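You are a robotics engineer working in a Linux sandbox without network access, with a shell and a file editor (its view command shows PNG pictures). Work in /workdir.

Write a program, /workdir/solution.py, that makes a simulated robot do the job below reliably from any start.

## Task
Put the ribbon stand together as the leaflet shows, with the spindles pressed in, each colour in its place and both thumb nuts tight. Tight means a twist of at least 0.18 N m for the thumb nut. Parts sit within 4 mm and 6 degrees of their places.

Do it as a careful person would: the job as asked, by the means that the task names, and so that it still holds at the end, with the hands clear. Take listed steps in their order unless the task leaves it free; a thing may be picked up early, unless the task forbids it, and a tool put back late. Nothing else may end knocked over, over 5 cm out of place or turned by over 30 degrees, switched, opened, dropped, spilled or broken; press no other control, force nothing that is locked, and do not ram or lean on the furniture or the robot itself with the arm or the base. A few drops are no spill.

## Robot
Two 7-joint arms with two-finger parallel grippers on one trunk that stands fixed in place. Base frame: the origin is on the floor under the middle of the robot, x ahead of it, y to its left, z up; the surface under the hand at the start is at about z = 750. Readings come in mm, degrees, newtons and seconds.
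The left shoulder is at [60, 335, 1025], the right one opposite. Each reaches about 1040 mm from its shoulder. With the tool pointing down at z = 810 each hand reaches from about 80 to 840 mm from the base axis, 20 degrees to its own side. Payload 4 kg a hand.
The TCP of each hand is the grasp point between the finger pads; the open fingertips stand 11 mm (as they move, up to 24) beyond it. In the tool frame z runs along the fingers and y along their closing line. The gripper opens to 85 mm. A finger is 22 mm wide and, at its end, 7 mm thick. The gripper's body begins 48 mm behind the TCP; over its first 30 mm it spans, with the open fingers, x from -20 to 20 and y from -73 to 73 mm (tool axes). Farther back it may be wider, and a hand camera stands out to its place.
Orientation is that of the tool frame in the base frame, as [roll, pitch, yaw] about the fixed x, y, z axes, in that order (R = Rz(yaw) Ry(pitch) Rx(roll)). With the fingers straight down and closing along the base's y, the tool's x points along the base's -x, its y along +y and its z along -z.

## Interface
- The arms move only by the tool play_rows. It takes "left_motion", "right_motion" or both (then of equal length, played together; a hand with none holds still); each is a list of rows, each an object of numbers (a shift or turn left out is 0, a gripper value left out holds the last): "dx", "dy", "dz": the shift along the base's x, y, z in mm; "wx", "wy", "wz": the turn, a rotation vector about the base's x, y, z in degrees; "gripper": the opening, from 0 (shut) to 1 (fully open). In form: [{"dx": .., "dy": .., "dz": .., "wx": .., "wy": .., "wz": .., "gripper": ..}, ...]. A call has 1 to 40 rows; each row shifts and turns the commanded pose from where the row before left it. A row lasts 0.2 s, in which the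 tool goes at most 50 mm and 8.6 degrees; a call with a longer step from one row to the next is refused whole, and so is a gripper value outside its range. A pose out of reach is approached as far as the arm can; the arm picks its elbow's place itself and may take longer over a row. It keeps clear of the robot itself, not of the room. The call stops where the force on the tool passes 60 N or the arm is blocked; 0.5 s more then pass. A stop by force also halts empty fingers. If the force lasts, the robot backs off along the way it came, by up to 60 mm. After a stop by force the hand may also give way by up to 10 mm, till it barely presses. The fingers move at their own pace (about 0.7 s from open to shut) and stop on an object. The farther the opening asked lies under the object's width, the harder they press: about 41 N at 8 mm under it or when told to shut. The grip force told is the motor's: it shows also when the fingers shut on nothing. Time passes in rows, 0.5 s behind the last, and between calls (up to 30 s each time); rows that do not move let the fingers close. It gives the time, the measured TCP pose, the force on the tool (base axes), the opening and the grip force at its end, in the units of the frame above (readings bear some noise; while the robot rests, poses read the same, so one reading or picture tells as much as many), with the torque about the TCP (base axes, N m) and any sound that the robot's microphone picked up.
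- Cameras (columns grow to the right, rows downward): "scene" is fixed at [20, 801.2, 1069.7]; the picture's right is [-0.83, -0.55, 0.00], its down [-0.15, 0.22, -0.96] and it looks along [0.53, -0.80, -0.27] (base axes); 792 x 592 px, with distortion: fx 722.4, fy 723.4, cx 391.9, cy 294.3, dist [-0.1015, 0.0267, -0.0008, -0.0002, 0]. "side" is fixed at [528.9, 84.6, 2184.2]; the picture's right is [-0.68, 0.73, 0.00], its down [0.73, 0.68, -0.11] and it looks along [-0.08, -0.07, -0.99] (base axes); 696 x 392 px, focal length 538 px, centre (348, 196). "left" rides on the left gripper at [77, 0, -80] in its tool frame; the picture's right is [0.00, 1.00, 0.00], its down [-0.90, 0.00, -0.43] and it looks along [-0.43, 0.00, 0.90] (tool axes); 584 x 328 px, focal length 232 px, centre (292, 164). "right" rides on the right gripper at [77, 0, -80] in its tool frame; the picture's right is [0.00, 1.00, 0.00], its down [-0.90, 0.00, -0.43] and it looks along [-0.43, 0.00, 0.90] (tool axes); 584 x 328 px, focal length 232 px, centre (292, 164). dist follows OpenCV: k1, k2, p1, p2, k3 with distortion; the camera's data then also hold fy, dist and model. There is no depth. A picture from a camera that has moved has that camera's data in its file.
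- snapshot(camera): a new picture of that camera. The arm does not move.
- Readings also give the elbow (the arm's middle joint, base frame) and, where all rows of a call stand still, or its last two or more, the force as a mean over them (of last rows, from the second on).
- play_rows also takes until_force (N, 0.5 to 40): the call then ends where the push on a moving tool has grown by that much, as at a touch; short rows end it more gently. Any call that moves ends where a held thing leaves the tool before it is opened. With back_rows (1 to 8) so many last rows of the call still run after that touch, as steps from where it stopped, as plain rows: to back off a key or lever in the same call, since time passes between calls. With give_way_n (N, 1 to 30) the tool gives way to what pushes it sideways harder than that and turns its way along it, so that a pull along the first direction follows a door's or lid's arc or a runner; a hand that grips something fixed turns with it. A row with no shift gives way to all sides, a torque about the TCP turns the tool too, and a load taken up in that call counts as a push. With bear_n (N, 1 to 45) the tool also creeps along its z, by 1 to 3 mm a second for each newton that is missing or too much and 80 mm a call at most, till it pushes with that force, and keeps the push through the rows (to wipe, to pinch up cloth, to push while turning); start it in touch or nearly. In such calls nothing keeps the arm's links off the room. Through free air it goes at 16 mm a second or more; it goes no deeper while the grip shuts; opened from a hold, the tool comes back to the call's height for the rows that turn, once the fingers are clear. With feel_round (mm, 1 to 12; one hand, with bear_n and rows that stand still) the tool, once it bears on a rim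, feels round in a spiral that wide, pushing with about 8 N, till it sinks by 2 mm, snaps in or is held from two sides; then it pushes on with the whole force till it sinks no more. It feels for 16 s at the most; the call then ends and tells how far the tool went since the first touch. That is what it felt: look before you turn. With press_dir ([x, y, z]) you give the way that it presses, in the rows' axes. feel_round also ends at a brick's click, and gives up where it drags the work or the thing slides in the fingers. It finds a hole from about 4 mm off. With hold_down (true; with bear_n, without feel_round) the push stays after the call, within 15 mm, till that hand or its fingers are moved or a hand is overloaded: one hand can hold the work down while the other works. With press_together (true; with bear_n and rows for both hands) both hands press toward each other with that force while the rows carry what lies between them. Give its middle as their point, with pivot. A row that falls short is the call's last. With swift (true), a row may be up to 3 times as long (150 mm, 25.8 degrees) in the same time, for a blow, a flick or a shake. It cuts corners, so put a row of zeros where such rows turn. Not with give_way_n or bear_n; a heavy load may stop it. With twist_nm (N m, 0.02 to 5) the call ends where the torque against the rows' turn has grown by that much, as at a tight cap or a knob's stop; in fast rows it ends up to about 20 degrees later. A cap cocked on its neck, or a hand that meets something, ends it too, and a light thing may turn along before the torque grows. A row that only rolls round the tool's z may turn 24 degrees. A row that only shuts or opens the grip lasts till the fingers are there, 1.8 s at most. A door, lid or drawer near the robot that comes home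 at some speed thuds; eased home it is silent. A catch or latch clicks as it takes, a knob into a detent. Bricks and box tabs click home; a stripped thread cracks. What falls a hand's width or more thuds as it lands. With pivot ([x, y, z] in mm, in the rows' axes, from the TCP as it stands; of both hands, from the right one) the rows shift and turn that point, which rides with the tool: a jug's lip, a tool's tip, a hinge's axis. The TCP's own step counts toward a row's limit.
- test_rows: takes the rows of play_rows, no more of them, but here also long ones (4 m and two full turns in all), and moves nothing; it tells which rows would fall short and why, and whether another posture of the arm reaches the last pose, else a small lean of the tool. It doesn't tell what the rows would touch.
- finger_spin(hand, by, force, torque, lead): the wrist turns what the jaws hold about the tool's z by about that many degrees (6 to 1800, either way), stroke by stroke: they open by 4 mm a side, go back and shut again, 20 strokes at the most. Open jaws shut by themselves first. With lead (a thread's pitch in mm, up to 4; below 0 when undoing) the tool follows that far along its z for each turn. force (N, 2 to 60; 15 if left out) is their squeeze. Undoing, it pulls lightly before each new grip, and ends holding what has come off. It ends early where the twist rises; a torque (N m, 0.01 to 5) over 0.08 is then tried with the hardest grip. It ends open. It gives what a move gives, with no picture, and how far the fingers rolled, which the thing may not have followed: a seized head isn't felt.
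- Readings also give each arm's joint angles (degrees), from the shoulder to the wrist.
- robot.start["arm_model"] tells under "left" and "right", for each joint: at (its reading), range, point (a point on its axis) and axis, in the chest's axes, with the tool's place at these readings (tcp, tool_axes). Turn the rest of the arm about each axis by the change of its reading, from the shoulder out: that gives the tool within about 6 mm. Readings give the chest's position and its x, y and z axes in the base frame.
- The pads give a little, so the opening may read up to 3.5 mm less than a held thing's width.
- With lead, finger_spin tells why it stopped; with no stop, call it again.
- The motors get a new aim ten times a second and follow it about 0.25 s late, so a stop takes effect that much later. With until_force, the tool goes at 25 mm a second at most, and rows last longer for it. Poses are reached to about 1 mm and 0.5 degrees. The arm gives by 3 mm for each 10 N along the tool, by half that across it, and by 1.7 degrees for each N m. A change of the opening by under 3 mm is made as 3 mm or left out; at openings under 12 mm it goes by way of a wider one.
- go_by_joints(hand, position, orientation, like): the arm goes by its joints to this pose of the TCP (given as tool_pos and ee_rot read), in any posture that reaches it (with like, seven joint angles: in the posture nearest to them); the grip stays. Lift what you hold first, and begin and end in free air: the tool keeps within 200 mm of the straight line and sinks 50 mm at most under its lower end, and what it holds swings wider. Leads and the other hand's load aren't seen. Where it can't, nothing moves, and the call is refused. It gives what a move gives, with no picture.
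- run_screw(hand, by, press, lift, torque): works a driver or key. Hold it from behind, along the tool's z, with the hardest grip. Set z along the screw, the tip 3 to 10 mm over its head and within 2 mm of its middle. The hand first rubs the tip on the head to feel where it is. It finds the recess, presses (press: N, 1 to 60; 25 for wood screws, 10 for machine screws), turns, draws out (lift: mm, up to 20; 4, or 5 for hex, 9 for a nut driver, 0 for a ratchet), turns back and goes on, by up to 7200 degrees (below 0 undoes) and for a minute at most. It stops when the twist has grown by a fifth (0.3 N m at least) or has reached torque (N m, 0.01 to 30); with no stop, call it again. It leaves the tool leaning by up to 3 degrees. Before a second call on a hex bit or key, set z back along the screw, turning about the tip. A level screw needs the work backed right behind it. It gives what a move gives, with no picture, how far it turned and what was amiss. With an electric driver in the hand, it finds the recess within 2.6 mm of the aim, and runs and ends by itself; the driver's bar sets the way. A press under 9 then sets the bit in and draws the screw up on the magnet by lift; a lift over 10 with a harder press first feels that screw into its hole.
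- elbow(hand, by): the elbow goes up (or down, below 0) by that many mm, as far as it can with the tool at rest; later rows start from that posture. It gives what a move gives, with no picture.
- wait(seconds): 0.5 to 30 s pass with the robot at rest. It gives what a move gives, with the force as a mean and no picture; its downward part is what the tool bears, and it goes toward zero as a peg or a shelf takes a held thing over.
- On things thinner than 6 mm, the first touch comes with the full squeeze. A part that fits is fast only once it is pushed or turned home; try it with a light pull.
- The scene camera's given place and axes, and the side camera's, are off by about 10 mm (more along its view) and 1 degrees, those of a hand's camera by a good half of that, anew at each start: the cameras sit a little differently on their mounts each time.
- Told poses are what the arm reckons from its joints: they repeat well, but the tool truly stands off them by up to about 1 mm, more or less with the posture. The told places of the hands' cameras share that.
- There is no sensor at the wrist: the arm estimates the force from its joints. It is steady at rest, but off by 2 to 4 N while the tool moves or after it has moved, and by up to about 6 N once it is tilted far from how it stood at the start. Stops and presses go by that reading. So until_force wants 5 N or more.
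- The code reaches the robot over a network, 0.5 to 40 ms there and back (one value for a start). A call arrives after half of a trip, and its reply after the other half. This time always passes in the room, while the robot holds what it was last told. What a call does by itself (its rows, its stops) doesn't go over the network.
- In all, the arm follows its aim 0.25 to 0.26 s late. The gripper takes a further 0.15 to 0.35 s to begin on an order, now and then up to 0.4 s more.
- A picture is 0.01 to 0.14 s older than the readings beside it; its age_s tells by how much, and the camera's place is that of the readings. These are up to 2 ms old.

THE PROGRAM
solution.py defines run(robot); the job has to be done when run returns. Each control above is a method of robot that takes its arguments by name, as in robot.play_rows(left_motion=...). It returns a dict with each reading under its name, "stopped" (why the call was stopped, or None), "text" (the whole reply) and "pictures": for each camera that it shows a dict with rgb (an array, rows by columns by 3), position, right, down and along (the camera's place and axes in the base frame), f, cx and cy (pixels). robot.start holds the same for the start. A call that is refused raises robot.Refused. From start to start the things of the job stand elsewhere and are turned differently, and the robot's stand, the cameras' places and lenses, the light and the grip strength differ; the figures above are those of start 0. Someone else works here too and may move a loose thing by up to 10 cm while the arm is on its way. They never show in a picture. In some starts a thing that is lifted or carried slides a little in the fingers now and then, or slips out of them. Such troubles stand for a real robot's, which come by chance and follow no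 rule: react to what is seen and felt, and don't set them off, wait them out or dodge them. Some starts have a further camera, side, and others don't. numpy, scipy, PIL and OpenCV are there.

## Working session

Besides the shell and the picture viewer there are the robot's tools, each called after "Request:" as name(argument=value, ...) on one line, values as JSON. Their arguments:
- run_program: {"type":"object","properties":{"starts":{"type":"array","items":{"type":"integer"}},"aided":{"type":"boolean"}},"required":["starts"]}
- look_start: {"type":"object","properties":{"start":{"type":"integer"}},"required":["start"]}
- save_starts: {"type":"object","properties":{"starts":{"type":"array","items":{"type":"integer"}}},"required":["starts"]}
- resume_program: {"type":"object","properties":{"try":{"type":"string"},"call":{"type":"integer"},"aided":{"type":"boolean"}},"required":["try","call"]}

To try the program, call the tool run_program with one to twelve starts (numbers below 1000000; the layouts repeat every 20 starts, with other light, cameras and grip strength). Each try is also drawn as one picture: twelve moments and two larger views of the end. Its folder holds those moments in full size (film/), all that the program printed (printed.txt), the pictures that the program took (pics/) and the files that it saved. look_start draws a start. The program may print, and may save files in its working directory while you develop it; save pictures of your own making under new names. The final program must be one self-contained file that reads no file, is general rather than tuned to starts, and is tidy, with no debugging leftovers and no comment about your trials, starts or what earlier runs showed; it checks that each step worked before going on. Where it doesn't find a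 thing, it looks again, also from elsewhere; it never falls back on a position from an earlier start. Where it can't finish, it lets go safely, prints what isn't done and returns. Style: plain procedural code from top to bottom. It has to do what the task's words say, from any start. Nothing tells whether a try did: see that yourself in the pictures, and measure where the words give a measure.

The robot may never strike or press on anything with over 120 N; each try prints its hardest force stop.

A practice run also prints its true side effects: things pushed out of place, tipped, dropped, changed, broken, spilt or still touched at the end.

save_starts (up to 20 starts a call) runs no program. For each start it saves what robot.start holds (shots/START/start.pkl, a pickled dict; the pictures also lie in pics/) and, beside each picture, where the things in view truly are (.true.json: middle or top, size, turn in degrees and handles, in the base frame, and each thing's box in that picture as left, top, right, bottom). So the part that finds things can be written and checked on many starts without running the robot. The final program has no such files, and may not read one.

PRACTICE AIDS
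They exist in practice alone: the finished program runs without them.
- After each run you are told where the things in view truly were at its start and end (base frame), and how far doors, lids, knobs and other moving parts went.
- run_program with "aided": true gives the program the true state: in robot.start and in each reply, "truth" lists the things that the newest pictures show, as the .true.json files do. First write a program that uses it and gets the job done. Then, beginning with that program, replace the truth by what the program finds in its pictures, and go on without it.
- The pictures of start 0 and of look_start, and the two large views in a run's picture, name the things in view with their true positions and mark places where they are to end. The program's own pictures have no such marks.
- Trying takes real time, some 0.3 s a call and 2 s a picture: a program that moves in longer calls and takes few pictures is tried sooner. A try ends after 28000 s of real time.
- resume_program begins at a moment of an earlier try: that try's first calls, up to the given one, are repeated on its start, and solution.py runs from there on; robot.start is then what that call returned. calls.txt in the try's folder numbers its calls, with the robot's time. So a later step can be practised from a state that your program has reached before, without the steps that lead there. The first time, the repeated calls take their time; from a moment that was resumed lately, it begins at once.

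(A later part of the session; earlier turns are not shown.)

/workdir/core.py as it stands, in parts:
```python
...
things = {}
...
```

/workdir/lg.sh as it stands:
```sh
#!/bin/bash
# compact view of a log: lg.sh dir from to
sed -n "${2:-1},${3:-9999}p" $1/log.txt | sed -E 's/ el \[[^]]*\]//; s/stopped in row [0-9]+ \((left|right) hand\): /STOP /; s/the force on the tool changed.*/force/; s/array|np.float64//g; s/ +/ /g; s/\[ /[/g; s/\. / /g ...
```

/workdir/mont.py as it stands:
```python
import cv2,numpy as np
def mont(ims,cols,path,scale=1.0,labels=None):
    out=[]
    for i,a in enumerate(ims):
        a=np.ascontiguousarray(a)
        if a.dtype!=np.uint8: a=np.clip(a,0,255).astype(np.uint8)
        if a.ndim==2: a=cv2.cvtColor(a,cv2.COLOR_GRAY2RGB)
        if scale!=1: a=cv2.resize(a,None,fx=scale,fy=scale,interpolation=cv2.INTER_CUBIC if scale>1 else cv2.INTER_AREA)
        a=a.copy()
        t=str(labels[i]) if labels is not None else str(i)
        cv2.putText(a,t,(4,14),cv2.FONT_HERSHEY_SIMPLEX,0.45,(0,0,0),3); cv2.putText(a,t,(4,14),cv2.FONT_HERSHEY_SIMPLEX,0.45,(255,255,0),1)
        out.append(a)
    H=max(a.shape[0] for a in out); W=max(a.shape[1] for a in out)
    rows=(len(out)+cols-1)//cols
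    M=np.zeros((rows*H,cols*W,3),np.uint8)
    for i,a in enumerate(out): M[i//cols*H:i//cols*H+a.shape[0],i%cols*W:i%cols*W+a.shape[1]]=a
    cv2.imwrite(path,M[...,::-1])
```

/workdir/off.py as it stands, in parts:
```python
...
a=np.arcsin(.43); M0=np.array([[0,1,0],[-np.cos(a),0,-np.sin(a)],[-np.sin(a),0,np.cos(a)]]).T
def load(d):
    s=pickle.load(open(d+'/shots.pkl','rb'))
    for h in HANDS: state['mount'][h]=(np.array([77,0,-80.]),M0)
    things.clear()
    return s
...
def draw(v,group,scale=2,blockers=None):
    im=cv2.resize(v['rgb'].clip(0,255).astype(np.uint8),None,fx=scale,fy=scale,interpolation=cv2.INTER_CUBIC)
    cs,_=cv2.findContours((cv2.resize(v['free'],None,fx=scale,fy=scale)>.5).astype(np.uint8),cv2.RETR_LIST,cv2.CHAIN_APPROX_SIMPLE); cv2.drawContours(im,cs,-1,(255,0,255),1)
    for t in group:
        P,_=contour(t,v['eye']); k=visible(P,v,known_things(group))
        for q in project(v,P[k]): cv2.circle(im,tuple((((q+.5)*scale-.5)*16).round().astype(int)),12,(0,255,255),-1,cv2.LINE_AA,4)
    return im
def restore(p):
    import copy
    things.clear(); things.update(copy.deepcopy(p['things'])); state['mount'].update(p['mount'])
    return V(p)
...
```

Request:
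run_program(starts=[80,82,85,87,88,93,94,99], aided=true)

```text
start 80: the program ran to its end; ended at 1140 s after 468 calls; force stops 0; side effects: none; picture: runs/019_start80/film.png
truly, at the start (base frame, mm): ribbon stand base middle [515.0, 0.0, 818.0], turned -90.0 degrees; white ribbon spool middle [462.0, 359.0, 775.0], turned -90.0 degrees; red ribbon spool middle [380.0, -403.0, 764.0], turned -90.0 degrees; pink ribbon spool middle [380.0, 403.0, 764.0], turned -90.0 degrees; yellow ribbon spool middle [484.0, -402.0, 768.0], turned 109.0 degrees; green ribbon spool middle [380.0, 227.0, 768.0], turned -90.0 degrees; purple ribbon spool middle [380.0, -227.0, 768.0], turned -90.0 degrees; black ribbon spool middle [380.0, 315.0, 764.0], turned -90.0 degrees; orange ribbon spool middle [462.0, -271.0, 764.0], turned -90.0 degrees; blue ribbon spool middle [380.0, -315.0, 764.0], turned -90.0 degrees; brown ribbon spool middle [462.0, 271.0, 764.0], turned -90.0 degrees; ribbon guide middle [538.0, -315.0, 774.0], turned -90.0 degrees; top bar middle [362.0, -10.0, 756.0], turned -92.0 degrees; spindle middle [530.0, 405.0, 813.0], turned -90.0 degrees; spindle middle [530.0, 350.0, 813.0], turned -90.0 degrees; spindle middle [530.0, 295.0, 813.0], turned -90.0 degrees
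truly, at the end (base frame, mm): ribbon stand base middle [515.0, 0.0, 818.0], turned -90.0 degrees; white ribbon spool middle [503.0, 329.0, 782.0], turned -37.0 degrees; red ribbon spool middle [380.0, -403.0, 764.0], turned -90.0 degrees; pink ribbon spool middle [380.0, 403.0, 764.0], turned -90.0 degrees; yellow ribbon spool middle [484.0, -402.0, 768.0], turned 109.0 degrees; green ribbon spool middle [380.0, 227.0, 768.0], turned -90.0 degrees; purple ribbon spool middle [380.0, -227.0, 768.0], turned -90.0 degrees; black ribbon spool middle [380.0, 315.0, 764.0], turned -90.0 degrees; orange ribbon spool middle [462.0, -271.0, 764.0], turned -90.0 degrees; blue ribbon spool middle [380.0, -315.0, 764.0], turned -90.0 degrees; brown ribbon spool middle [460.0, 271.0, 764.0], turned -88.0 degrees; ribbon guide middle [538.0, -315.0, 774.0], turned -90.0 degrees; top bar middle [362.0, -10.0, 756.0], turned -92.0 degrees; spindle middle [533.0, 0.0, 817.0], turned -24.0 degrees; spindle middle [533.0, -82.0, 817.0], turned 25.0 degrees; spindle middle [533.0, 82.0, 817.0], turned -82.0 degrees
[('spindle 1', 'placed', True), ('spindle 2', 'placed', True), ('spindle 3', 'placed', True), ('white', 'lost', True)]
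clock 1140.0 pictures 176

start 82: the program ran to its end; ended at 494 s after 258 calls; force stops 0; side effects: none; picture: runs/019_start82/film.png
truly, at the start (base frame, mm): ribbon stand base middle [515.0, 50.0, 818.0], turned -90.0 degrees; white ribbon spool middle [473.0, 464.0, 775.0], turned 175.0 degrees; red ribbon spool middle [379.0, -343.0, 764.0], turned -90.0 degrees; pink ribbon spool middle [380.0, 453.0, 764.0], turned -90.0 degrees; yellow ribbon spool middle [461.0, -299.0, 768.0], turned -90.0 degrees; green ribbon spool middle [380.0, 277.0, 768.0], turned -90.0 degrees; purple ribbon spool middle [379.0, -167.0, 768.0], turned -90.0 degrees; black ribbon spool middle [380.0, 365.0, 764.0], turned -90.0 degrees; orange ribbon spool middle [461.0, -211.0, 764.0], turned -90.0 degrees; blue ribbon spool middle [379.0, -255.0, 764.0], turned -90.0 degrees; brown ribbon spool middle [462.0, 321.0, 764.0], turned -90.0 degrees; ribbon guide middle [537.0, -255.0, 774.0], turned -90.0 degrees; top bar middle [364.0, 60.0, 756.0], turned -84.0 degrees; spindle middle [530.0, 455.0, 813.0], turned -90.0 degrees; spindle middle [530.0, 400.0, 813.0], turned -90.0 degrees; spindle middle [530.0, 345.0, 813.0], turned -90.0 degrees
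truly, at the end (base frame, mm): ribbon stand base middle [515.0, 50.0, 818.0], turned -90.0 degrees; white ribbon spool middle [534.0, 132.0, 795.0], turned 132.0 degrees; red ribbon spool middle [379.0, -343.0, 764.0], turned -90.0 degrees; pink ribbon spool middle [379.0, 454.0, 764.0], turned -89.0 degrees; yellow ribbon spool middle [461.0, -299.0, 768.0], turned -90.0 degrees; green ribbon spool middle [380.0, 278.0, 768.0], turned -89.0 degrees; purple ribbon spool middle [379.0, -167.0, 768.0], turned -90.0 degrees; black ribbon spool middle [379.0, 366.0, 764.0], turned -89.0 degrees; orange ribbon spool middle [461.0, -211.0, 764.0], turned -90.0 degrees; blue ribbon spool middle [379.0, -255.0, 764.0], turned -90.0 degrees; brown ribbon spool middle [462.0, 323.0, 764.0], turned -89.0 degrees; ribbon guide middle [537.0, -255.0, 774.0], turned -90.0 degrees; top bar middle [364.0, 60.0, 756.0], turned -84.0 degrees; spindle middle [533.0, -32.0, 817.0], turned -118.0 degrees; spindle middle [533.0, 50.0, 817.0], turned 169.0 degrees; spindle middle [533.0, 132.0, 817.0], turned -47.0 degrees
[('spindle 1', 'placed', True), ('spindle 2', 'placed', True), ('spindle 3', 'placed', True), ('white', 'placed', True)]
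clock 493.6 pictures 68

start 85: the program ran to its end; ended at 268 s after 139 calls; force stops 0; side effects: none; picture: runs/019_start85/film.png
truly, at the start (base frame, mm): ribbon stand base middle [515.0, 0.0, 818.0], turned -90.0 degrees; white ribbon spool middle [468.0, 364.0, 775.0], turned -90.0 degrees; red ribbon spool middle [380.0, -403.0, 764.0], turned -90.0 degrees; pink ribbon spool middle [386.0, 408.0, 764.0], turned -90.0 degrees; yellow ribbon spool middle [454.0, -372.0, 768.0], turned 100.0 degrees; green ribbon spool middle [386.0, 232.0, 768.0], turned -90.0 degrees; purple ribbon spool middle [380.0, -227.0, 768.0], turned -90.0 degrees; black ribbon spool middle [386.0, 320.0, 764.0], turned -90.0 degrees; orange ribbon spool middle [462.0, -271.0, 764.0], turned -90.0 degrees; blue ribbon spool middle [380.0, -315.0, 764.0], turned -90.0 degrees; brown ribbon spool middle [468.0, 276.0, 764.0], turned -90.0 degrees; ribbon guide middle [538.0, -315.0, 774.0], turned -90.0 degrees; top bar middle [362.0, -16.0, 756.0], turned -94.0 degrees; spindle middle [536.0, 410.0, 813.0], turned -90.0 degrees; spindle middle [536.0, 355.0, 813.0], turned -90.0 degrees; spindle middle [536.0, 300.0, 813.0], turned -90.0 degrees
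truly, at the end (base frame, mm): ribbon stand base middle [514.0, -1.0, 818.0], turned -90.0 degrees; white ribbon spool middle [468.0, 364.0, 775.0], turned -90.0 degrees; red ribbon spool middle [380.0, -403.0, 764.0], turned -90.0 degrees; pink ribbon spool middle [386.0, 408.0, 764.0], turned -90.0 degrees; yellow ribbon spool middle [454.0, -372.0, 768.0], turned 100.0 degrees; green ribbon spool middle [386.0, 232.0, 768.0], turned -90.0 degrees; purple ribbon spool middle [380.0, -227.0, 768.0], turned -90.0 degrees; black ribbon spool middle [386.0, 320.0, 764.0], turned -90.0 degrees; orange ribbon spool middle [462.0, -271.0, 764.0], turned -90.0 degrees; blue ribbon spool middle [380.0, -315.0, 764.0], turned -90.0 degrees; brown ribbon spool middle [468.0, 276.0, 764.0], turned -90.0 degrees; ribbon guide middle [538.0, -315.0, 774.0], turned -90.0 degrees; top bar middle [362.0, -16.0, 756.0], turned -94.0 degrees; spindle middle [536.0, 410.0, 813.0], turned -90.0 degrees; spindle middle [518.0, 109.0, 777.0], turned -155.0 degrees; spindle middle [536.0, 300.0, 813.0], turned -90.0 degrees
[('spindle 1', 'lost', False), ('spindle 2', 'loose', False), ('spindle 3', 'loose', False), ('white', 'loose', True)]
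clock 268.2 pictures 50

start 87: the program ran to its end; ended at 833 s after 382 calls; force stops 0; side effects: none; picture: runs/019_start87/film.png
truly, at the start (base frame, mm): ribbon stand base middle [615.0, 0.0, 818.0], turned -90.0 degrees; white ribbon spool middle [562.0, 359.0, 775.0], turned -90.0 degrees; red ribbon spool middle [472.0, -400.0, 764.0], turned -90.0 degrees; pink ribbon spool middle [480.0, 403.0, 764.0], turned -90.0 degrees; yellow ribbon spool middle [554.0, -356.0, 768.0], turned -90.0 degrees; green ribbon spool middle [480.0, 227.0, 768.0], turned -90.0 degrees; purple ribbon spool middle [473.0, -224.0, 768.0], turned -90.0 degrees; black ribbon spool middle [480.0, 315.0, 764.0], turned -90.0 degrees; orange ribbon spool middle [554.0, -268.0, 764.0], turned -90.0 degrees; blue ribbon spool middle [472.0, -312.0, 764.0], turned -90.0 degrees; brown ribbon spool middle [562.0, 271.0, 764.0], turned -90.0 degrees; ribbon guide middle [630.0, -313.0, 774.0], turned -90.0 degrees; top bar middle [483.0, -12.0, 756.0], turned -91.0 degrees; spindle middle [630.0, 405.0, 813.0], turned -90.0 degrees; spindle middle [630.0, 350.0, 813.0], turned -90.0 degrees; spindle middle [630.0, 295.0, 813.0], turned -90.0 degrees
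truly, at the end (base frame, mm): ribbon stand base middle [615.0, 0.0, 818.0], turned -90.0 degrees; white ribbon spool middle [544.0, 392.0, 782.0], turned 136.0 degrees; red ribbon spool middle [472.0, -400.0, 764.0], turned -90.0 degrees; pink ribbon spool middle [479.0, 403.0, 764.0], turned -90.0 degrees; yellow ribbon spool middle [554.0, -356.0, 768.0], turned -90.0 degrees; green ribbon spool middle [480.0, 227.0, 768.0], turned -90.0 degrees; purple ribbon spool middle [473.0, -224.0, 768.0], turned -90.0 degrees; black ribbon spool middle [455.0, 510.0, 760.0], turned -87.0 degrees; orange ribbon spool middle [554.0, -268.0, 764.0], turned -90.0 degrees; blue ribbon spool middle [472.0, -312.0, 764.0], turned -90.0 degrees; brown ribbon spool middle [585.0, 530.0, 760.0], turned -86.0 degrees; ribbon guide middle [630.0, -313.0, 774.0], turned -90.0 degrees; top bar middle [483.0, -12.0, 756.0], turned -91.0 degrees; spindle middle [633.0, -82.0, 817.0], turned 154.0 degrees; spindle middle [633.0, 82.0, 817.0], turned -46.0 degrees; spindle middle [633.0, 0.0, 817.0], turned -169.0 degrees
[('spindle 1', 'placed', True), ('spindle 2', 'placed', True), ('spindle 3', 'placed', True), ('white', 'lost', True)]
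clock 833.2 pictures 109

start 88: the program ran to its end; ended at 282 s after 138 calls; force stops 0; side effects: none; picture: runs/019_start88/film.png
truly, at the start (base frame, mm): ribbon stand base middle [615.0, 100.0, 818.0], turned -90.0 degrees; white ribbon spool middle [562.0, 459.0, 775.0], turned -90.0 degrees; red ribbon spool middle [480.0, -303.0, 764.0], turned -90.0 degrees; pink ribbon spool middle [480.0, 503.0, 764.0], turned -90.0 degrees; yellow ribbon spool middle [570.0, -280.0, 768.0], turned -36.0 degrees; green ribbon spool middle [480.0, 327.0, 768.0], turned -90.0 degrees; purple ribbon spool middle [480.0, -127.0, 768.0], turned -90.0 degrees; black ribbon spool middle [480.0, 415.0, 764.0], turned -90.0 degrees; orange ribbon spool middle [562.0, -171.0, 764.0], turned -90.0 degrees; blue ribbon spool middle [480.0, -215.0, 764.0], turned -90.0 degrees; brown ribbon spool middle [562.0, 371.0, 764.0], turned -90.0 degrees; ribbon guide middle [638.0, -215.0, 774.0], turned -90.0 degrees; top bar middle [466.0, 83.0, 756.0], turned -86.0 degrees; spindle middle [630.0, 505.0, 813.0], turned -90.0 degrees; spindle middle [630.0, 450.0, 813.0], turned -90.0 degrees; spindle middle [630.0, 395.0, 813.0], turned -90.0 degrees
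truly, at the end (base frame, mm): ribbon stand base middle [615.0, 100.0, 818.0], turned -90.0 degrees; white ribbon spool middle [562.0, 459.0, 775.0], turned -90.0 degrees; red ribbon spool middle [480.0, -303.0, 764.0], turned -90.0 degrees; pink ribbon spool middle [480.0, 503.0, 764.0], turned -90.0 degrees; yellow ribbon spool middle [570.0, -280.0, 768.0], turned -36.0 degrees; green ribbon spool middle [480.0, 327.0, 768.0], turned -90.0 degrees; purple ribbon spool middle [480.0, -127.0, 768.0], turned -90.0 degrees; black ribbon spool middle [480.0, 415.0, 764.0], turned -90.0 degrees; orange ribbon spool middle [562.0, -171.0, 764.0], turned -90.0 degrees; blue ribbon spool middle [480.0, -215.0, 764.0], turned -90.0 degrees; brown ribbon spool middle [562.0, 371.0, 764.0], turned -90.0 degrees; ribbon guide middle [638.0, -215.0, 774.0], turned -90.0 degrees; top bar middle [466.0, 83.0, 756.0], turned -86.0 degrees; spindle middle [630.0, 505.0, 813.0], turned -90.0 degrees; spindle middle [630.0, 450.0, 813.0], turned -90.0 degrees; spindle middle [571.0, 295.0, 765.0], turned -134.0 degrees
[('spindle 1', 'loose', False), ('spindle 2', 'loose', False), ('spindle 3', 'loose', False), ('white', 'loose', True)]
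clock 282.0 pictures 40

start 93: the program ran to its end; ended at 432 s after 227 calls; force stops 0; side effects: none; picture: runs/019_start93/film.png
truly, at the start (base frame, mm): ribbon stand base middle [685.0, 37.0, 818.0], turned 168.0 degrees; white ribbon spool middle [562.0, 409.0, 775.0], turned -90.0 degrees; red ribbon spool middle [480.0, -353.0, 764.0], turned -90.0 degrees; pink ribbon spool middle [480.0, 453.0, 764.0], turned -90.0 degrees; yellow ribbon spool middle [560.0, -351.0, 768.0], turned 113.0 degrees; green ribbon spool middle [480.0, 277.0, 768.0], turned -90.0 degrees; purple ribbon spool middle [480.0, -177.0, 768.0], turned -90.0 degrees; black ribbon spool middle [480.0, 365.0, 764.0], turned -90.0 degrees; orange ribbon spool middle [562.0, -221.0, 764.0], turned -90.0 degrees; blue ribbon spool middle [480.0, -265.0, 764.0], turned -90.0 degrees; brown ribbon spool middle [562.0, 321.0, 764.0], turned -90.0 degrees; ribbon guide middle [638.0, -265.0, 774.0], turned -90.0 degrees; top bar middle [463.0, 34.0, 756.0], turned -89.0 degrees; spindle middle [630.0, 455.0, 813.0], turned -90.0 degrees; spindle middle [630.0, 400.0, 813.0], turned -90.0 degrees; spindle middle [630.0, 345.0, 813.0], turned -90.0 degrees
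truly, at the end (base frame, mm): ribbon stand base middle [685.0, 37.0, 818.0], turned 168.0 degrees; white ribbon spool middle [762.0, 3.0, 795.0], turned -113.0 degrees; red ribbon spool middle [480.0, -353.0, 764.0], turned -90.0 degrees; pink ribbon spool middle [480.0, 453.0, 764.0], turned -90.0 degrees; yellow ribbon spool middle [560.0, -351.0, 768.0], turned 113.0 degrees; green ribbon spool middle [480.0, 277.0, 768.0], turned -90.0 degrees; purple ribbon spool middle [480.0, -177.0, 768.0], turned -90.0 degrees; black ribbon spool middle [480.0, 365.0, 764.0], turned -90.0 degrees; orange ribbon spool middle [562.0, -221.0, 764.0], turned -90.0 degrees; blue ribbon spool middle [480.0, -265.0, 764.0], turned -90.0 degrees; brown ribbon spool middle [562.0, 321.0, 764.0], turned -90.0 degrees; ribbon guide middle [638.0, -265.0, 774.0], turned -90.0 degrees; top bar middle [463.0, 34.0, 756.0], turned -89.0 degrees; spindle middle [601.0, 36.0, 817.0], turned -64.0 degrees; spindle middle [762.0, 2.0, 817.0], turned -34.0 degrees; spindle middle [681.0, 19.0, 817.0], turned -39.0 degrees
[('spindle 1', 'placed', True), ('spindle 2', 'placed', True), ('spindle 3', 'placed', True), ('white', 'placed', True)]
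clock 432.3 pictures 55

start 94: the program ran to its end; ended at 187 s after 105 calls; force stops 0; side effects: none; picture: runs/019_start94/film.png
truly, at the start (base frame, mm): ribbon stand base middle [665.0, 50.0, 818.0], turned -90.0 degrees; white ribbon spool middle [625.0, 455.0, 775.0], turned -174.0 degrees; red ribbon spool middle [530.0, -353.0, 764.0], turned -90.0 degrees; pink ribbon spool middle [537.0, 449.0, 764.0], turned -89.0 degrees; yellow ribbon spool middle [635.0, -331.0, 768.0], turned -2.0 degrees; green ribbon spool middle [540.0, 273.0, 768.0], turned -89.0 degrees; purple ribbon spool middle [530.0, -177.0, 768.0], turned -90.0 degrees; black ribbon spool middle [538.0, 361.0, 764.0], turned -89.0 degrees; orange ribbon spool middle [612.0, -221.0, 764.0], turned -90.0 degrees; blue ribbon spool middle [530.0, -265.0, 764.0], turned -90.0 degrees; brown ribbon spool middle [621.0, 318.0, 764.0], turned -89.0 degrees; ribbon guide middle [688.0, -265.0, 774.0], turned -90.0 degrees; top bar middle [511.0, 36.0, 756.0], turned -90.0 degrees; spindle middle [687.0, 453.0, 813.0], turned -89.0 degrees; spindle middle [688.0, 398.0, 813.0], turned -89.0 degrees; spindle middle [689.0, 343.0, 813.0], turned -89.0 degrees
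truly, at the end (base frame, mm): ribbon stand base middle [665.0, 50.0, 818.0], turned -90.0 degrees; white ribbon spool middle [625.0, 455.0, 775.0], turned -174.0 degrees; red ribbon spool middle [530.0, -353.0, 764.0], turned -90.0 degrees; pink ribbon spool middle [537.0, 449.0, 764.0], turned -89.0 degrees; yellow ribbon spool middle [635.0, -331.0, 768.0], turned -2.0 degrees; green ribbon spool middle [540.0, 273.0, 768.0], turned -89.0 degrees; purple ribbon spool middle [530.0, -177.0, 768.0], turned -90.0 degrees; black ribbon spool middle [538.0, 361.0, 764.0], turned -89.0 degrees; orange ribbon spool middle [612.0, -221.0, 764.0], turned -90.0 degrees; blue ribbon spool middle [530.0, -265.0, 764.0], turned -90.0 degrees; brown ribbon spool middle [621.0, 318.0, 764.0], turned -89.0 degrees; ribbon guide middle [688.0, -265.0, 774.0], turned -90.0 degrees; top bar middle [511.0, 36.0, 756.0], turned -90.0 degrees; spindle middle [687.0, 453.0, 813.0], turned -89.0 degrees; spindle middle [688.0, 398.0, 813.0], turned -89.0 degrees; spindle middle [743.0, 113.0, 768.0], turned -139.0 degrees
[('spindle 1', 'loose', False), ('spindle 2', 'loose', False), ('spindle 3', 'loose', False), ('white', 'loose', True)]
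clock 187.2 pictures 47

start 99: the program ran to its end; ended at 341 s after 203 calls; force stops 0; side effects: none; picture: runs/019_start99/film.png
truly, at the start (base frame, mm): ribbon stand base middle [615.0, 150.0, 818.0], turned -90.0 degrees; white ribbon spool middle [575.0, 564.0, 775.0], turned -84.0 degrees; red ribbon spool middle [480.0, -253.0, 764.0], turned -90.0 degrees; pink ribbon spool middle [480.0, 553.0, 764.0], turned -90.0 degrees; yellow ribbon spool middle [572.0, -242.0, 768.0], turned 141.0 degrees; green ribbon spool middle [480.0, 377.0, 768.0], turned -90.0 degrees; purple ribbon spool middle [480.0, -77.0, 768.0], turned -90.0 degrees; black ribbon spool middle [480.0, 465.0, 764.0], turned -90.0 degrees; orange ribbon spool middle [562.0, -121.0, 764.0], turned -90.0 degrees; blue ribbon spool middle [480.0, -165.0, 764.0], turned -90.0 degrees; brown ribbon spool middle [562.0, 421.0, 764.0], turned -90.0 degrees; ribbon guide middle [638.0, -165.0, 774.0], turned -90.0 degrees; top bar middle [471.0, 147.0, 756.0], turned -86.0 degrees; spindle middle [630.0, 555.0, 813.0], turned -90.0 degrees; spindle middle [630.0, 500.0, 813.0], turned -90.0 degrees; spindle middle [630.0, 445.0, 813.0], turned -90.0 degrees
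truly, at the end (base frame, mm): ribbon stand base middle [615.0, 150.0, 818.0], turned -90.0 degrees; white ribbon spool middle [633.0, 233.0, 795.0], turned 176.0 degrees; red ribbon spool middle [480.0, -253.0, 764.0], turned -90.0 degrees; pink ribbon spool middle [480.0, 553.0, 764.0], turned -90.0 degrees; yellow ribbon spool middle [572.0, -242.0, 768.0], turned 141.0 degrees; green ribbon spool middle [480.0, 377.0, 768.0], turned -90.0 degrees; purple ribbon spool middle [480.0, -77.0, 768.0], turned -90.0 degrees; black ribbon spool middle [480.0, 465.0, 764.0], turned -90.0 degrees; orange ribbon spool middle [562.0, -121.0, 764.0], turned -90.0 degrees; blue ribbon spool middle [480.0, -165.0, 764.0], turned -90.0 degrees; brown ribbon spool middle [561.0, 422.0, 764.0], turned -89.0 degrees; ribbon guide middle [638.0, -165.0, 774.0], turned -90.0 degrees; top bar middle [471.0, 147.0, 756.0], turned -86.0 degrees; spindle middle [633.0, 68.0, 817.0], turned -102.0 degrees; spindle middle [633.0, 150.0, 817.0], turned -141.0 degrees; spindle middle [633.0, 232.0, 817.0], turned -71.0 degrees
[('spindle 1', 'placed', True), ('spindle 2', 'placed', True), ('spindle 3', 'placed', True), ('white', 'placed', True)]
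clock 341.4 pictures 53
```

```bash
cd /workdir; cat > ov.sh <<'EOF'
#!/bin/bash
# overview of a log: only the capital lines and fallen finds
grep -nE "^ *[0-9.]+ ([A-Z]{3,}| fallen)|Traceback|Error" runs/$1/log.txt | grep -v SURVEY | sed -E "s/array|np.float64//g; s/'//g; s/ +/ /g; s/\[ /[/g; s/\. / /g; s/\.,/,/g; s/([0-9]\.[0-9])[0-9]+/\1/g; s/offset/off/; s/take: \(\[[^,]*,[^,]*,[^,]*, ([^,]*),([^,]*),[^)]*\)/take \1\2/; s/leave: \(\[[^,]*,[^,]*,[^,]*, ([^,]*),([^,]*),[^)]*\)/leave \1\2/; s/goal: None, //; s/(room|drop): [^,]*, //g" | cut -c1-${W:-170} | sed -n "${2:-1},${3:-999}p"
EOF
chmod +x ov.sh; for s in 85 88 94; do echo == $s; ./ov.sh 019_start$s 1 22; done
```

```text
== 85
32: 54.5 PLAN spindle 1 {hand: left, off: 0, lean: 0, take -29.7 0 , rise: (0.0), cost: (0.1), leave -36.2 0 , drop: (0.0)}
44: 82.9 TAKE spindle 1 held
50: 92.5 SETDOWN spindle 1 loose
62: 102.2 TAKE spindle 1 held
63: 102.2 SLIDE spindle 1 17.5
74: 114.6 PLACE spindle 1 held False
97: 160.0 PLACE spindle 1 placed False
108: 167.1 SEATED spindle 1 False lost q0.2 n313 vs truth [11.6 -29.1 39.5] tilt 90
109: 167.1 SEARCH spindle 1
119: 178.0 fallen spindle [(([492, 162, 777.]), 90, 0.6, 441, vs truth [-1.1 -0.5 -0.1] tilt 90), (([492, 162, 777.]), 90, 0.6, 440, vs truth [-1.1 -0.5 -0.1] tilt 90)]
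120: 178.0 PLAN spindle 1 None
121: 178.0 PLAN spindle 1 None
122: 178.0 PLAN spindle 1 None
123: 178.0 PLAN spindle 1 None
124: 178.0 PLAN spindle 1 None
125: 178.0 PLAN spindle 1 None
126: 178.0 PLAN spindle 1 None
127: 178.0 PLAN spindle 1 None
128: 178.0 PLAN spindle 1 None
129: 178.0 PLAN spindle 1 None
130: 178.0 PLAN spindle 1 None
131: 178.0 PLAN spindle 1 None
== 88
32: 52.9 PLAN spindle 1 {hand: left, off: 0, lean: 0, take -34  0 , rise: (0.0), cost: (0.2), leave -39  0 , drop: (0.0)}
44: 81.2 TAKE spindle 1 held
47: 85.0 DROP spindle 1 carry [632.9 243.9 898.7]
49: 85.7 SEARCH spindle 1
59: 94.5 fallen spindle [(([622, 268, 767.]), 94, 0.5, 444, vs truth [0.5 0.2 -1.3] tilt 94), (([622, 268, 767.]), 94, 0.5, 444, vs truth [0.6 0.2 -1.4] tilt 94)]
60: 94.5 PLAN spindle 1 {hand: left, off: 0, lean: 60.3, take 160.2 -34 , rise: (8.2), cost: (12.5), leave 17  60.3, drop: (0.0)}
71: 125.3 TAKE spindle 1 loose
72: 125.3 PLAN spindle 1 {hand: left, off: 0, lean: 60.3, take 160.2 -34 , rise: (8.2), cost: (16.1), leave 17  60.3, drop: (0.0)}
83: 140.2 TAKE spindle 1 loose
84: 140.2 PLAN spindle 1 {hand: left, off: 0, lean: 60.3, take 160  -34 , rise: (8.2), cost: (19.7), leave 17  60.3, drop: (0.0)}
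95: 155.2 TAKE spindle 1 loose
96: 155.2 PLAN spindle 1 {hand: left, off: 0, lean: 60.3, take 161.2 -34 , rise: (8.2), cost: (23.3), leave 17  60.3, drop: (0.0)}
108: 170.9 TAKE spindle 1 loose
109: 170.9 PLAN spindle 1 {hand: left, off: 0, lean: 60.3, take 160.1 -34 , rise: (8.2), cost: (27.0), leave 17  60.3, drop: (0.0)}
120: 186.0 TAKE spindle 1 loose
121: 186.0 PLAN spindle 1 {hand: left, off: 0, lean: 60.3, take 161.9 -34 , rise: (8.2), cost: (30.4), leave 17  60.3, drop: (0.0)}
129: 195.5 TAKE spindle 1 loose
130: 195.5 PLAN spindle 1 {hand: left, off: 0, lean: 60.3, take 160.5 -34 , rise: (8.2), cost: (30.2), leave 17  60.3, drop: (0.0)}
143: 212.3 TAKE spindle 1 held
150: 222.4 PLACE spindle 1 held False
156: 226.3 PLACE spindle 1 held False
162: 230.2 PLACE spindle 1 held False
== 94
32: 52.2 PLAN spindle 1 {hand: left, off: 0, lean: 0, take -31.3 0 , rise: (0.0), cost: (1.5), leave -34  0 , drop: (0.0)}
44: 79.3 TAKE spindle 1 held
47: 84.1 DROP spindle 1 carry [684.8 177.3 899 ]
49: 84.8 SEARCH spindle 1
59: 94.7 PLAN spindle 1 {hand: left, off: 0, lean: 24, take 16.4 24 , rise: (0.0), cost: (4.1), leave 14  24 , drop: (0.0)}
63: 99.1 TAKE spindle 1 lost
64: 99.1 SEARCH spindle 1
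74: 108.1 fallen spindle [(([878, 131, 732.]), 69, 0.4, 395, vs truth [132.6 73.5 -14.8] tilt 109), (([877, 140, 738.]), 69, 0.4, 410, vs truth [131.7 82.6 -9.4] tilt 109
75: 108.1 PLAN spindle 1 None
76: 108.1 PLAN spindle 1 None
77: 108.1 PLAN spindle 1 None
78: 108.1 PLAN spindle 1 None
79: 108.1 PLAN spindle 1 None
80: 108.1 PLAN spindle 1 None
81: 108.1 PLAN spindle 1 None
82: 108.1 PLAN spindle 1 None
83: 108.1 PLAN spindle 1 None
84: 108.1 PLAN spindle 1 None
85: 108.1 PLAN spindle 1 None
86: 108.1 PLAN spindle 1 None
87: 108.1 PLAN spindle 1 None
88: 108.1 PLAN spindle 1 None
```

```bash
cd /workdir && W=210 ./lg.sh runs/019_start85 64 97; echo; W=230 ./lg.sh runs/019_start88 61 71; sed -n '66,70p;136,156p' runs/019_start88/log.txt | sed -E 's/ +/ /g' | cut -c1-250
```

```text
 104.0 move l [535.3 353.3 990.8 -29.7 0 -0 ] err [0 -0.1 0.7 -0.1 -0 -0.1] F [1.0, -0.2, 0.7] o 11.8 
 106.9 move l [532.9 81.2 990.8 -36.2 0 0 ] err [-0 -0.3 0 0.2 0.1 0.2] F [1.2, 0.2, 0.8] o 11.5 
 106.9 look 16 l line_up
 106.9 inhand spindle 1 False shift [0 0 0.] tilt 0.2 q0.38 n37 vs truth [5.7 -4.8 16.5] tilt 12
 106.9 stand True [511.5 -0.8 750 ] 0.29 q0.75 n319 vs truth [-1.5 0.2 0.5] tilt 0
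 109.2 move l [529.4 81.1 899.3 -36.2 0 0 ] err [-0.1 0.3 -0.1 0.2 0.1 0.2] F [1.2, 0.3, 2.6] o 11.5 
 110.9 move l [529.4 81.1 874.3 -36.2 0 0 ] err [0.9 -0.5 4.7 0.2 -0.1 0.4] F [-0.3, 1.3, 10.1] o 11.5 9 
 111.8 move l [530.3 80.6 882 -36 -0.1 0.4] err [-0.3 0.1 -2.9 0 0.2 0 ] F [0.7, 1.1, 5.4] o 11.5 
 113.3 move l [529.4 81.1 875 -36.2 0 0 ] err [1.2 0.3 4.1 -0.2 0.1 -0.1] F [-0.8, 0.0, 3.3] o 11.5 9 STOP force
 114.6 move l [530.6 81.4 929 -36.4 0.1 -0.1] err [-0.4 -0.3 0 -0 0.1 0 ] F [-0.7, 0.2, 0.8] o 11.5 
 114.6 PLACE spindle 1 held False
 116.1 move l [530.4 81.3 1007.6 -36.4 0.1 -0.1] err [0.3 -0.3 0.3 -0 0.1 0 ] F [-0.3, -0.2, 0.2] o 11.5 
 118.6 move l [529.3 81 1007.6 -68.4 0 0 ] err [0.8 0.6 0.1 0.2 -0 -0.2] F [0.2, 0.9, 1.0] o 11.5 
 118.6 look 17 l line_up
 118.6 inhand spindle 1 False shift [0 0 0.] tilt 0.2 q0.37 n45 vs truth [2.8 -8.1 -0.4] tilt 13
 118.6 stand True [512 -0.6 750 ] 0.33 q0.85 n218 vs truth [-1 0.4 0.5] tilt 0
 121.0 move l [529.7 81.2 916.1 -68.4 0 0 ] err [-0.2 0.7 -0.1 -0.1 -0 0 ] F [0.5, -0.5, 1.6] o 11.5 
 122.7 move l [529.7 81.2 891.1 -68.4 0 0 ] err [0.1 -0.4 -0.3 -0.1 -0 0 ] F [1.3, -0.1, 2.4] o 11.5 9 
 122.7 look 18 l line_up
 122.7 inhand spindle 1 False shift [0 0 0.] tilt 0.0 q0.32 n49 vs truth [2.7 -8.9 -0.3] tilt 13
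 122.7 stand True [511.4 -1.3 750 ] 0.35 q0.88 n138 vs truth [-1.6 -0.3 0.5] tilt 0
 123.8 move l [529.1 80.5 891 -68.4 0 0 ] err [-0.4 -0.3 -0.3 -0.1 -0 0 ] F [1.4, 0.9, 3.7] o 11.5 
 124.9 move l [529.1 80.5 883.1 -68.4 0 0 ] err [-0.5 -0.5 0 -0.1 -0 0 ] F [-0.7, 0.3, 2.0] o 11.5 9 
 126.1 move l [529.1 80.5 865.1 -68.4 0 0 ] err [0.4 -0.3 13.4 -0.1 -0 0 ] F [0.7, -1.4, 3.5] o 11.5 7 STOP force
 127.0 move l [529.5 80.2 881.5 -68.5 0 0 ] err [-0.6 0.4 0.6 0 -0 0 ] F [1.2, -0.6, 1.5] o 11.5 
 128.7 move l [529.1 80.5 874.5 -68.4 0 0 ] err [0 -0.4 4.4 -0.1 -0.1 0 ] F [0.3, 0.3, 2.0] o 11.5 7 STOP force
 145.8 bear l 20 {'feel_round': 4} None [529.8 79.2 870.1 -64.7 -0.1 -0 ] the left tool went since the first touch: [0.6, -0.7, -8.7]
 148.3 bear l 26 {} None [530.6 79.2 835.5 -64.8 -0.2 0.2] 
 150.8 bear l 32 {} None [530.3 80.7 794.8 -64.8 0.1 0.5] 
 153.4 bear l 38 {} None [530.5 80.6 794.4 -64.9 0.1 0.4] 
 155.9 bear l 44 {} None [530.6 80.5 794.4 -64.9 -0 0.4] 
 157.9 fingers l 20 -> 20.4 Tz 0.08 
 160.0 move l [530.6 80.5 929 -64.9 0 0.4] err [-1.7 0.1 -23.3 -0.1 -0.4 -0.4] F [0.5, -0.8, 1.4] o 20.4 
 160.0 PLACE spindle 1 placed False

 112.9 move l [565 280.2 934 160.2 0 0 ] err [0.3 0.4 0.1 0 -0 0.2] F [0.2, -0.1, 0.1] o 47.9 
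 112.9 look 18 l take
 112.9 spot spindle 1 True [623.1 269.1 767.2] q0.52 q0.52 n120 vs truth [1 0.2 -1.3] tilt 94
 114.7 move l [542.1 296.7 929 161.2 -34 0 ] err [-0.7 0.7 0.3 -0.2 -0.1 0 ] F [0.6, -0.7, 0.6] o 28.1 
 119.8 move l [542.1 296.7 819 161.2 -34 0 ] err [-0.6 0.5 -0.4 -0.1 -0.1 0 ] F [1.2, -0.4, 1.2] o 28.1 12 
 119.8 look 19 l take
 119.8 spot spindle 1 True [622.5 267.4 767.2] q0.58 q0.58 n198 vs truth [0.7 -0.5 -1.3] tilt 94
 120.8 move l [541.9 296.4 813 160.2 -34 0 ] err [-0 -0.1 -0.4 0 -0 0 ] F [0.8, 0.1, 1.6] o 28.1 
 123.0 move l [541.9 296.4 779.7 160.2 -34 0 ] err [0.4 0.5 5.1 -0 -0 0.1] F [-0.9, 0.6, 3.7] o 28.1 8 STOP force
 125.3 move l [542.3 296.9 929 160.1 -34 0.1] err [0.4 -0.1 0.5 -0 -0.1 -0.1] F [1.6, 0.0, 0.0] o 28.1 
 125.3 TAKE spindle 1 loose
 119.8 look 19 l take
 119.8 spot spindle 1 True [622.5 267.4 767.2] q0.58 q0.58 n198 vs truth [ 0.7 -0.5 -1.3] tilt 94
 120.8 move l [541.9 296.4 813. 160.2 -34. 0. ] err [-0. -0.1 -0.4 0. -0. 0. ] F [0.8, 0.1, 1.6] o 28.1 el [ -28 39 -32 130 -16 -16 -136] 
 123.0 move l [541.9 296.4 779.7 160.2 -34. 0. ] err [ 0.4 0.5 5.1 -0. -0. 0.1] F [-0.9, 0.6, 3.7] o 28.1 el [ -28 45 -32 130 -14 -22 -135] 8 stopped in row 8 (left hand): the force on the tool changed by as much as was asked; the commanded pose now 
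 125.3 move l [542.3 296.9 929. 160.1 -34. 0.1] err [ 0.4 -0.1 0.5 -0. -0.1 -0.1] F [1.6, 0.0, 0.0] o 28.1 el [ -28 19 -29 123 -22 9 -136] 
 206.8 move l [537.9 303.7 819. 164.2 -34. 0. ] err [-0.1 -0.3 -0.6 0.1 -0. -0.2] F [1.0, -0.4, 0.9] o 28.1 el [ -30 39 -36 131 -29 -20 -127] 12 
 206.8 look 31 l take
 206.8 spot spindle 1 True [619.7 277.1 767.2] q0.47 q0.47 n185 vs truth [-2.2 9. -1.3] tilt 94
 207.7 move l [539.1 305.8 813. 160.4 -34. 0. ] err [ 0. 0. -0.1 0. 0.2 0.2] F [-0.1, 0.1, 1.2] o 28.1 el [ -33 41 -37 130 -25 -17 -125] 
 209.8 move l [539.1 305.8 779.7 160.4 -34. 0. ] err [-0.1 0.1 0.3 0. 0.2 0.2] F [0.5, 0.8, 2.7] o 28.1 el [ -32 47 -36 130 -21 -23 -127] 8 
 211.0 fingers l 0 -> 12.2 Tz -0.44 
 212.3 move l [539.1 305.8 801.7 160.4 -34. 0. ] err [ 0.2 0.4 0.1 0. -0.2 -0.1] F [0.4, 0.8, -1.0] o 12.2 el [ -32 43 -36 130 -22 -20 -127] 
 212.3 TAKE spindle 1 held
 214.6 move l [539.2 305.9 983.2 160.4 -34.1 -0. ] err [ 0.2 0.5 0.9 -0.1 -0.1 -0. ] F [0.2, -0.8, -0.7] o 12.2 el [ -25 11 -21 119 -26 21 -133] 
 220.0 move l [613.3 176. 983.2 17. 59.9 0. ] err [ 0.7 -0.1 0. 0.1 0.1 0.1] F [-0.3, 0.2, 0.1] o 12.2 el [ 30 29 -10 116 100 51 -138] 
 220.0 look 32 l line_up
 220.0 inhand spindle 1 True shift [-2.1 0.7 -3.6] tilt 0.1 q0.87 n29 vs truth [-1. -1.9 7.5] tilt 2
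 220.0 stand True [882.2 191. 750. ] -5.95 q0.37 n368 vs truth [268.7 88.7 0.4] tilt 0
 222.4 move l [613.6 175.9 983.2 17.1 59.9 0. ] err [0.4 0.1 0. 0.1 0.1 0.1] F [-0.2, 0.2, 0.0] o 12.2 el [ 30 29 -10 116 100 51 -138] 
 222.4 PLACE spindle 1 held False
 224.9 move l [894.3 265. 985.4 11.6 59.1 2.1] err [ 0.3 -0.1 0.1 0.1 0.2 -0. ] F [0.1, 0.8, -0.5] o 12.2 el [ 9 49 -7 71 87 25 -93] 
 224.9 look 33 l line_up
 224.9 inhand spindle 1 True shift [ 0.2 -0.2 0.3] tilt 2.1 q0.65 n40 vs truth [-1.3 -1.4 7.6] tilt 3
 224.9 stand False [882.2 191. 750. ] -5.95 q0.29 n34 vs truth [268.7 88.7 0.4] tilt 0
 226.3 move l [894.4 265. 985.5 11.7 59.2 2.1] err [ 0.3 0. 0. 0.2 0.1 -0. ] F [0.1, 0.7, -0.6] o 12.2 el [ 8 49 -7 71 87 25 -93] 
 226.3 PLACE spindle 1 held False
```

```bash
cd /workdir && W=170 ./lg.sh runs/019_start85 44 63; cat > t73.py <<'EOF'
from off import *
ims=[];lab=[]
for d,idx in (('88',(32,)),('94',(14,15,16,17,18)),('85',(14,15))):
    s=load('runs/019_start'+d)
    for i in idx:
        v=restore(s[i]); ims.append(draw(v,[things['stand']]+[t for t in things.values() if t['state']=='held'],1)); lab.append(f'{d}#{i}')
mont(ims,2,'v/a.png',1,lab)
EOF
python t73.py
```

```text
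 82.9 TAKE spindle 1 held
 84.6 move l [534.8 353 989.9 -29.7 -0 -0 ] err [-0.3 -0.5 0.2 -0.1 0 -0.1] F [1.1, -0.8, 1.4] o 11.8 
 86.7 move l [535.4 352.9 894.9 -29.7 0 0 ] err [-0 0.1 -0.2 0 -0 -0.1] F [1.5, -0.4, 1.6] o 11.8 
 89.4 move l [535.4 352.9 844.9 -29.7 -0 0 ] err [0.1 0.1 0 0 -0.1 0.4] F [0.2, 0.0, 2.4] o 11.8 7 
 90.7 fingers l 28 -> 28.5 Tz 0.2 
 92.5 move l [535.4 352.9 929 -29.7 -0 0.2] err [0.2 -0 -0.3 0 -0.1 0.2] F [0.1, -0.4, 2.3] o 28.5 
 92.5 SETDOWN spindle 1 loose
 93.6 move l [522.3 366.5 934 -29.7 0 0 ] err [0.1 0 -0.1 -0.1 -0 -0.1] F [0.2, 0.0, 1.6] o 48.5 
 93.6 look 14 l take
 93.6 spot spindle 1 True [534.9 353.6 754 ] q0.64 q0.64 n104 vs truth [-1.1 -1.4 0.5] tilt 0
 95.0 move l [534.9 353.6 929 -29.7 0 0 ] err [0.2 0 -0.4 -0.1 -0 -0.1] F [-0.7, 1.4, 2.3] o 28.5 
 96.0 move l [534.9 353.6 915 -29.7 0 0 ] err [-0.5 0.3 0.1 -0.1 -0 -0.1] F [-0.1, -0.3, 2.3] o 28.5 
 96.0 look 15 l take
 96.0 spot spindle 1 True [535 353.2 754 ] q0.67 q0.67 n104 vs truth [-1 -1.8 0.5] tilt 0
 96.9 move l [535 353.2 909 -29.7 0 0 ] err [-0.4 -0.2 0.2 -0.1 -0 -0.1] F [1.3, 0.4, 1.0] o 28.5 
 99.6 move l [535 353.2 862.8 -29.7 0 0 ] err [0.2 -0.4 0.4 -0.1 -0.1 -0.1] F [0.2, -1.4, 3.2] o 28.5 8 
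 100.9 fingers l 0 -> 11.8 Tz 0.1 
 102.2 move l [535 353.2 884.8 -29.7 0 0 ] err [0.7 0.2 0 -0.1 -0 -0.1] F [0.6, 0.2, 0.4] o 11.8 
 102.2 TAKE spindle 1 held
 102.2 SLIDE spindle 1 17.535380916775143
```

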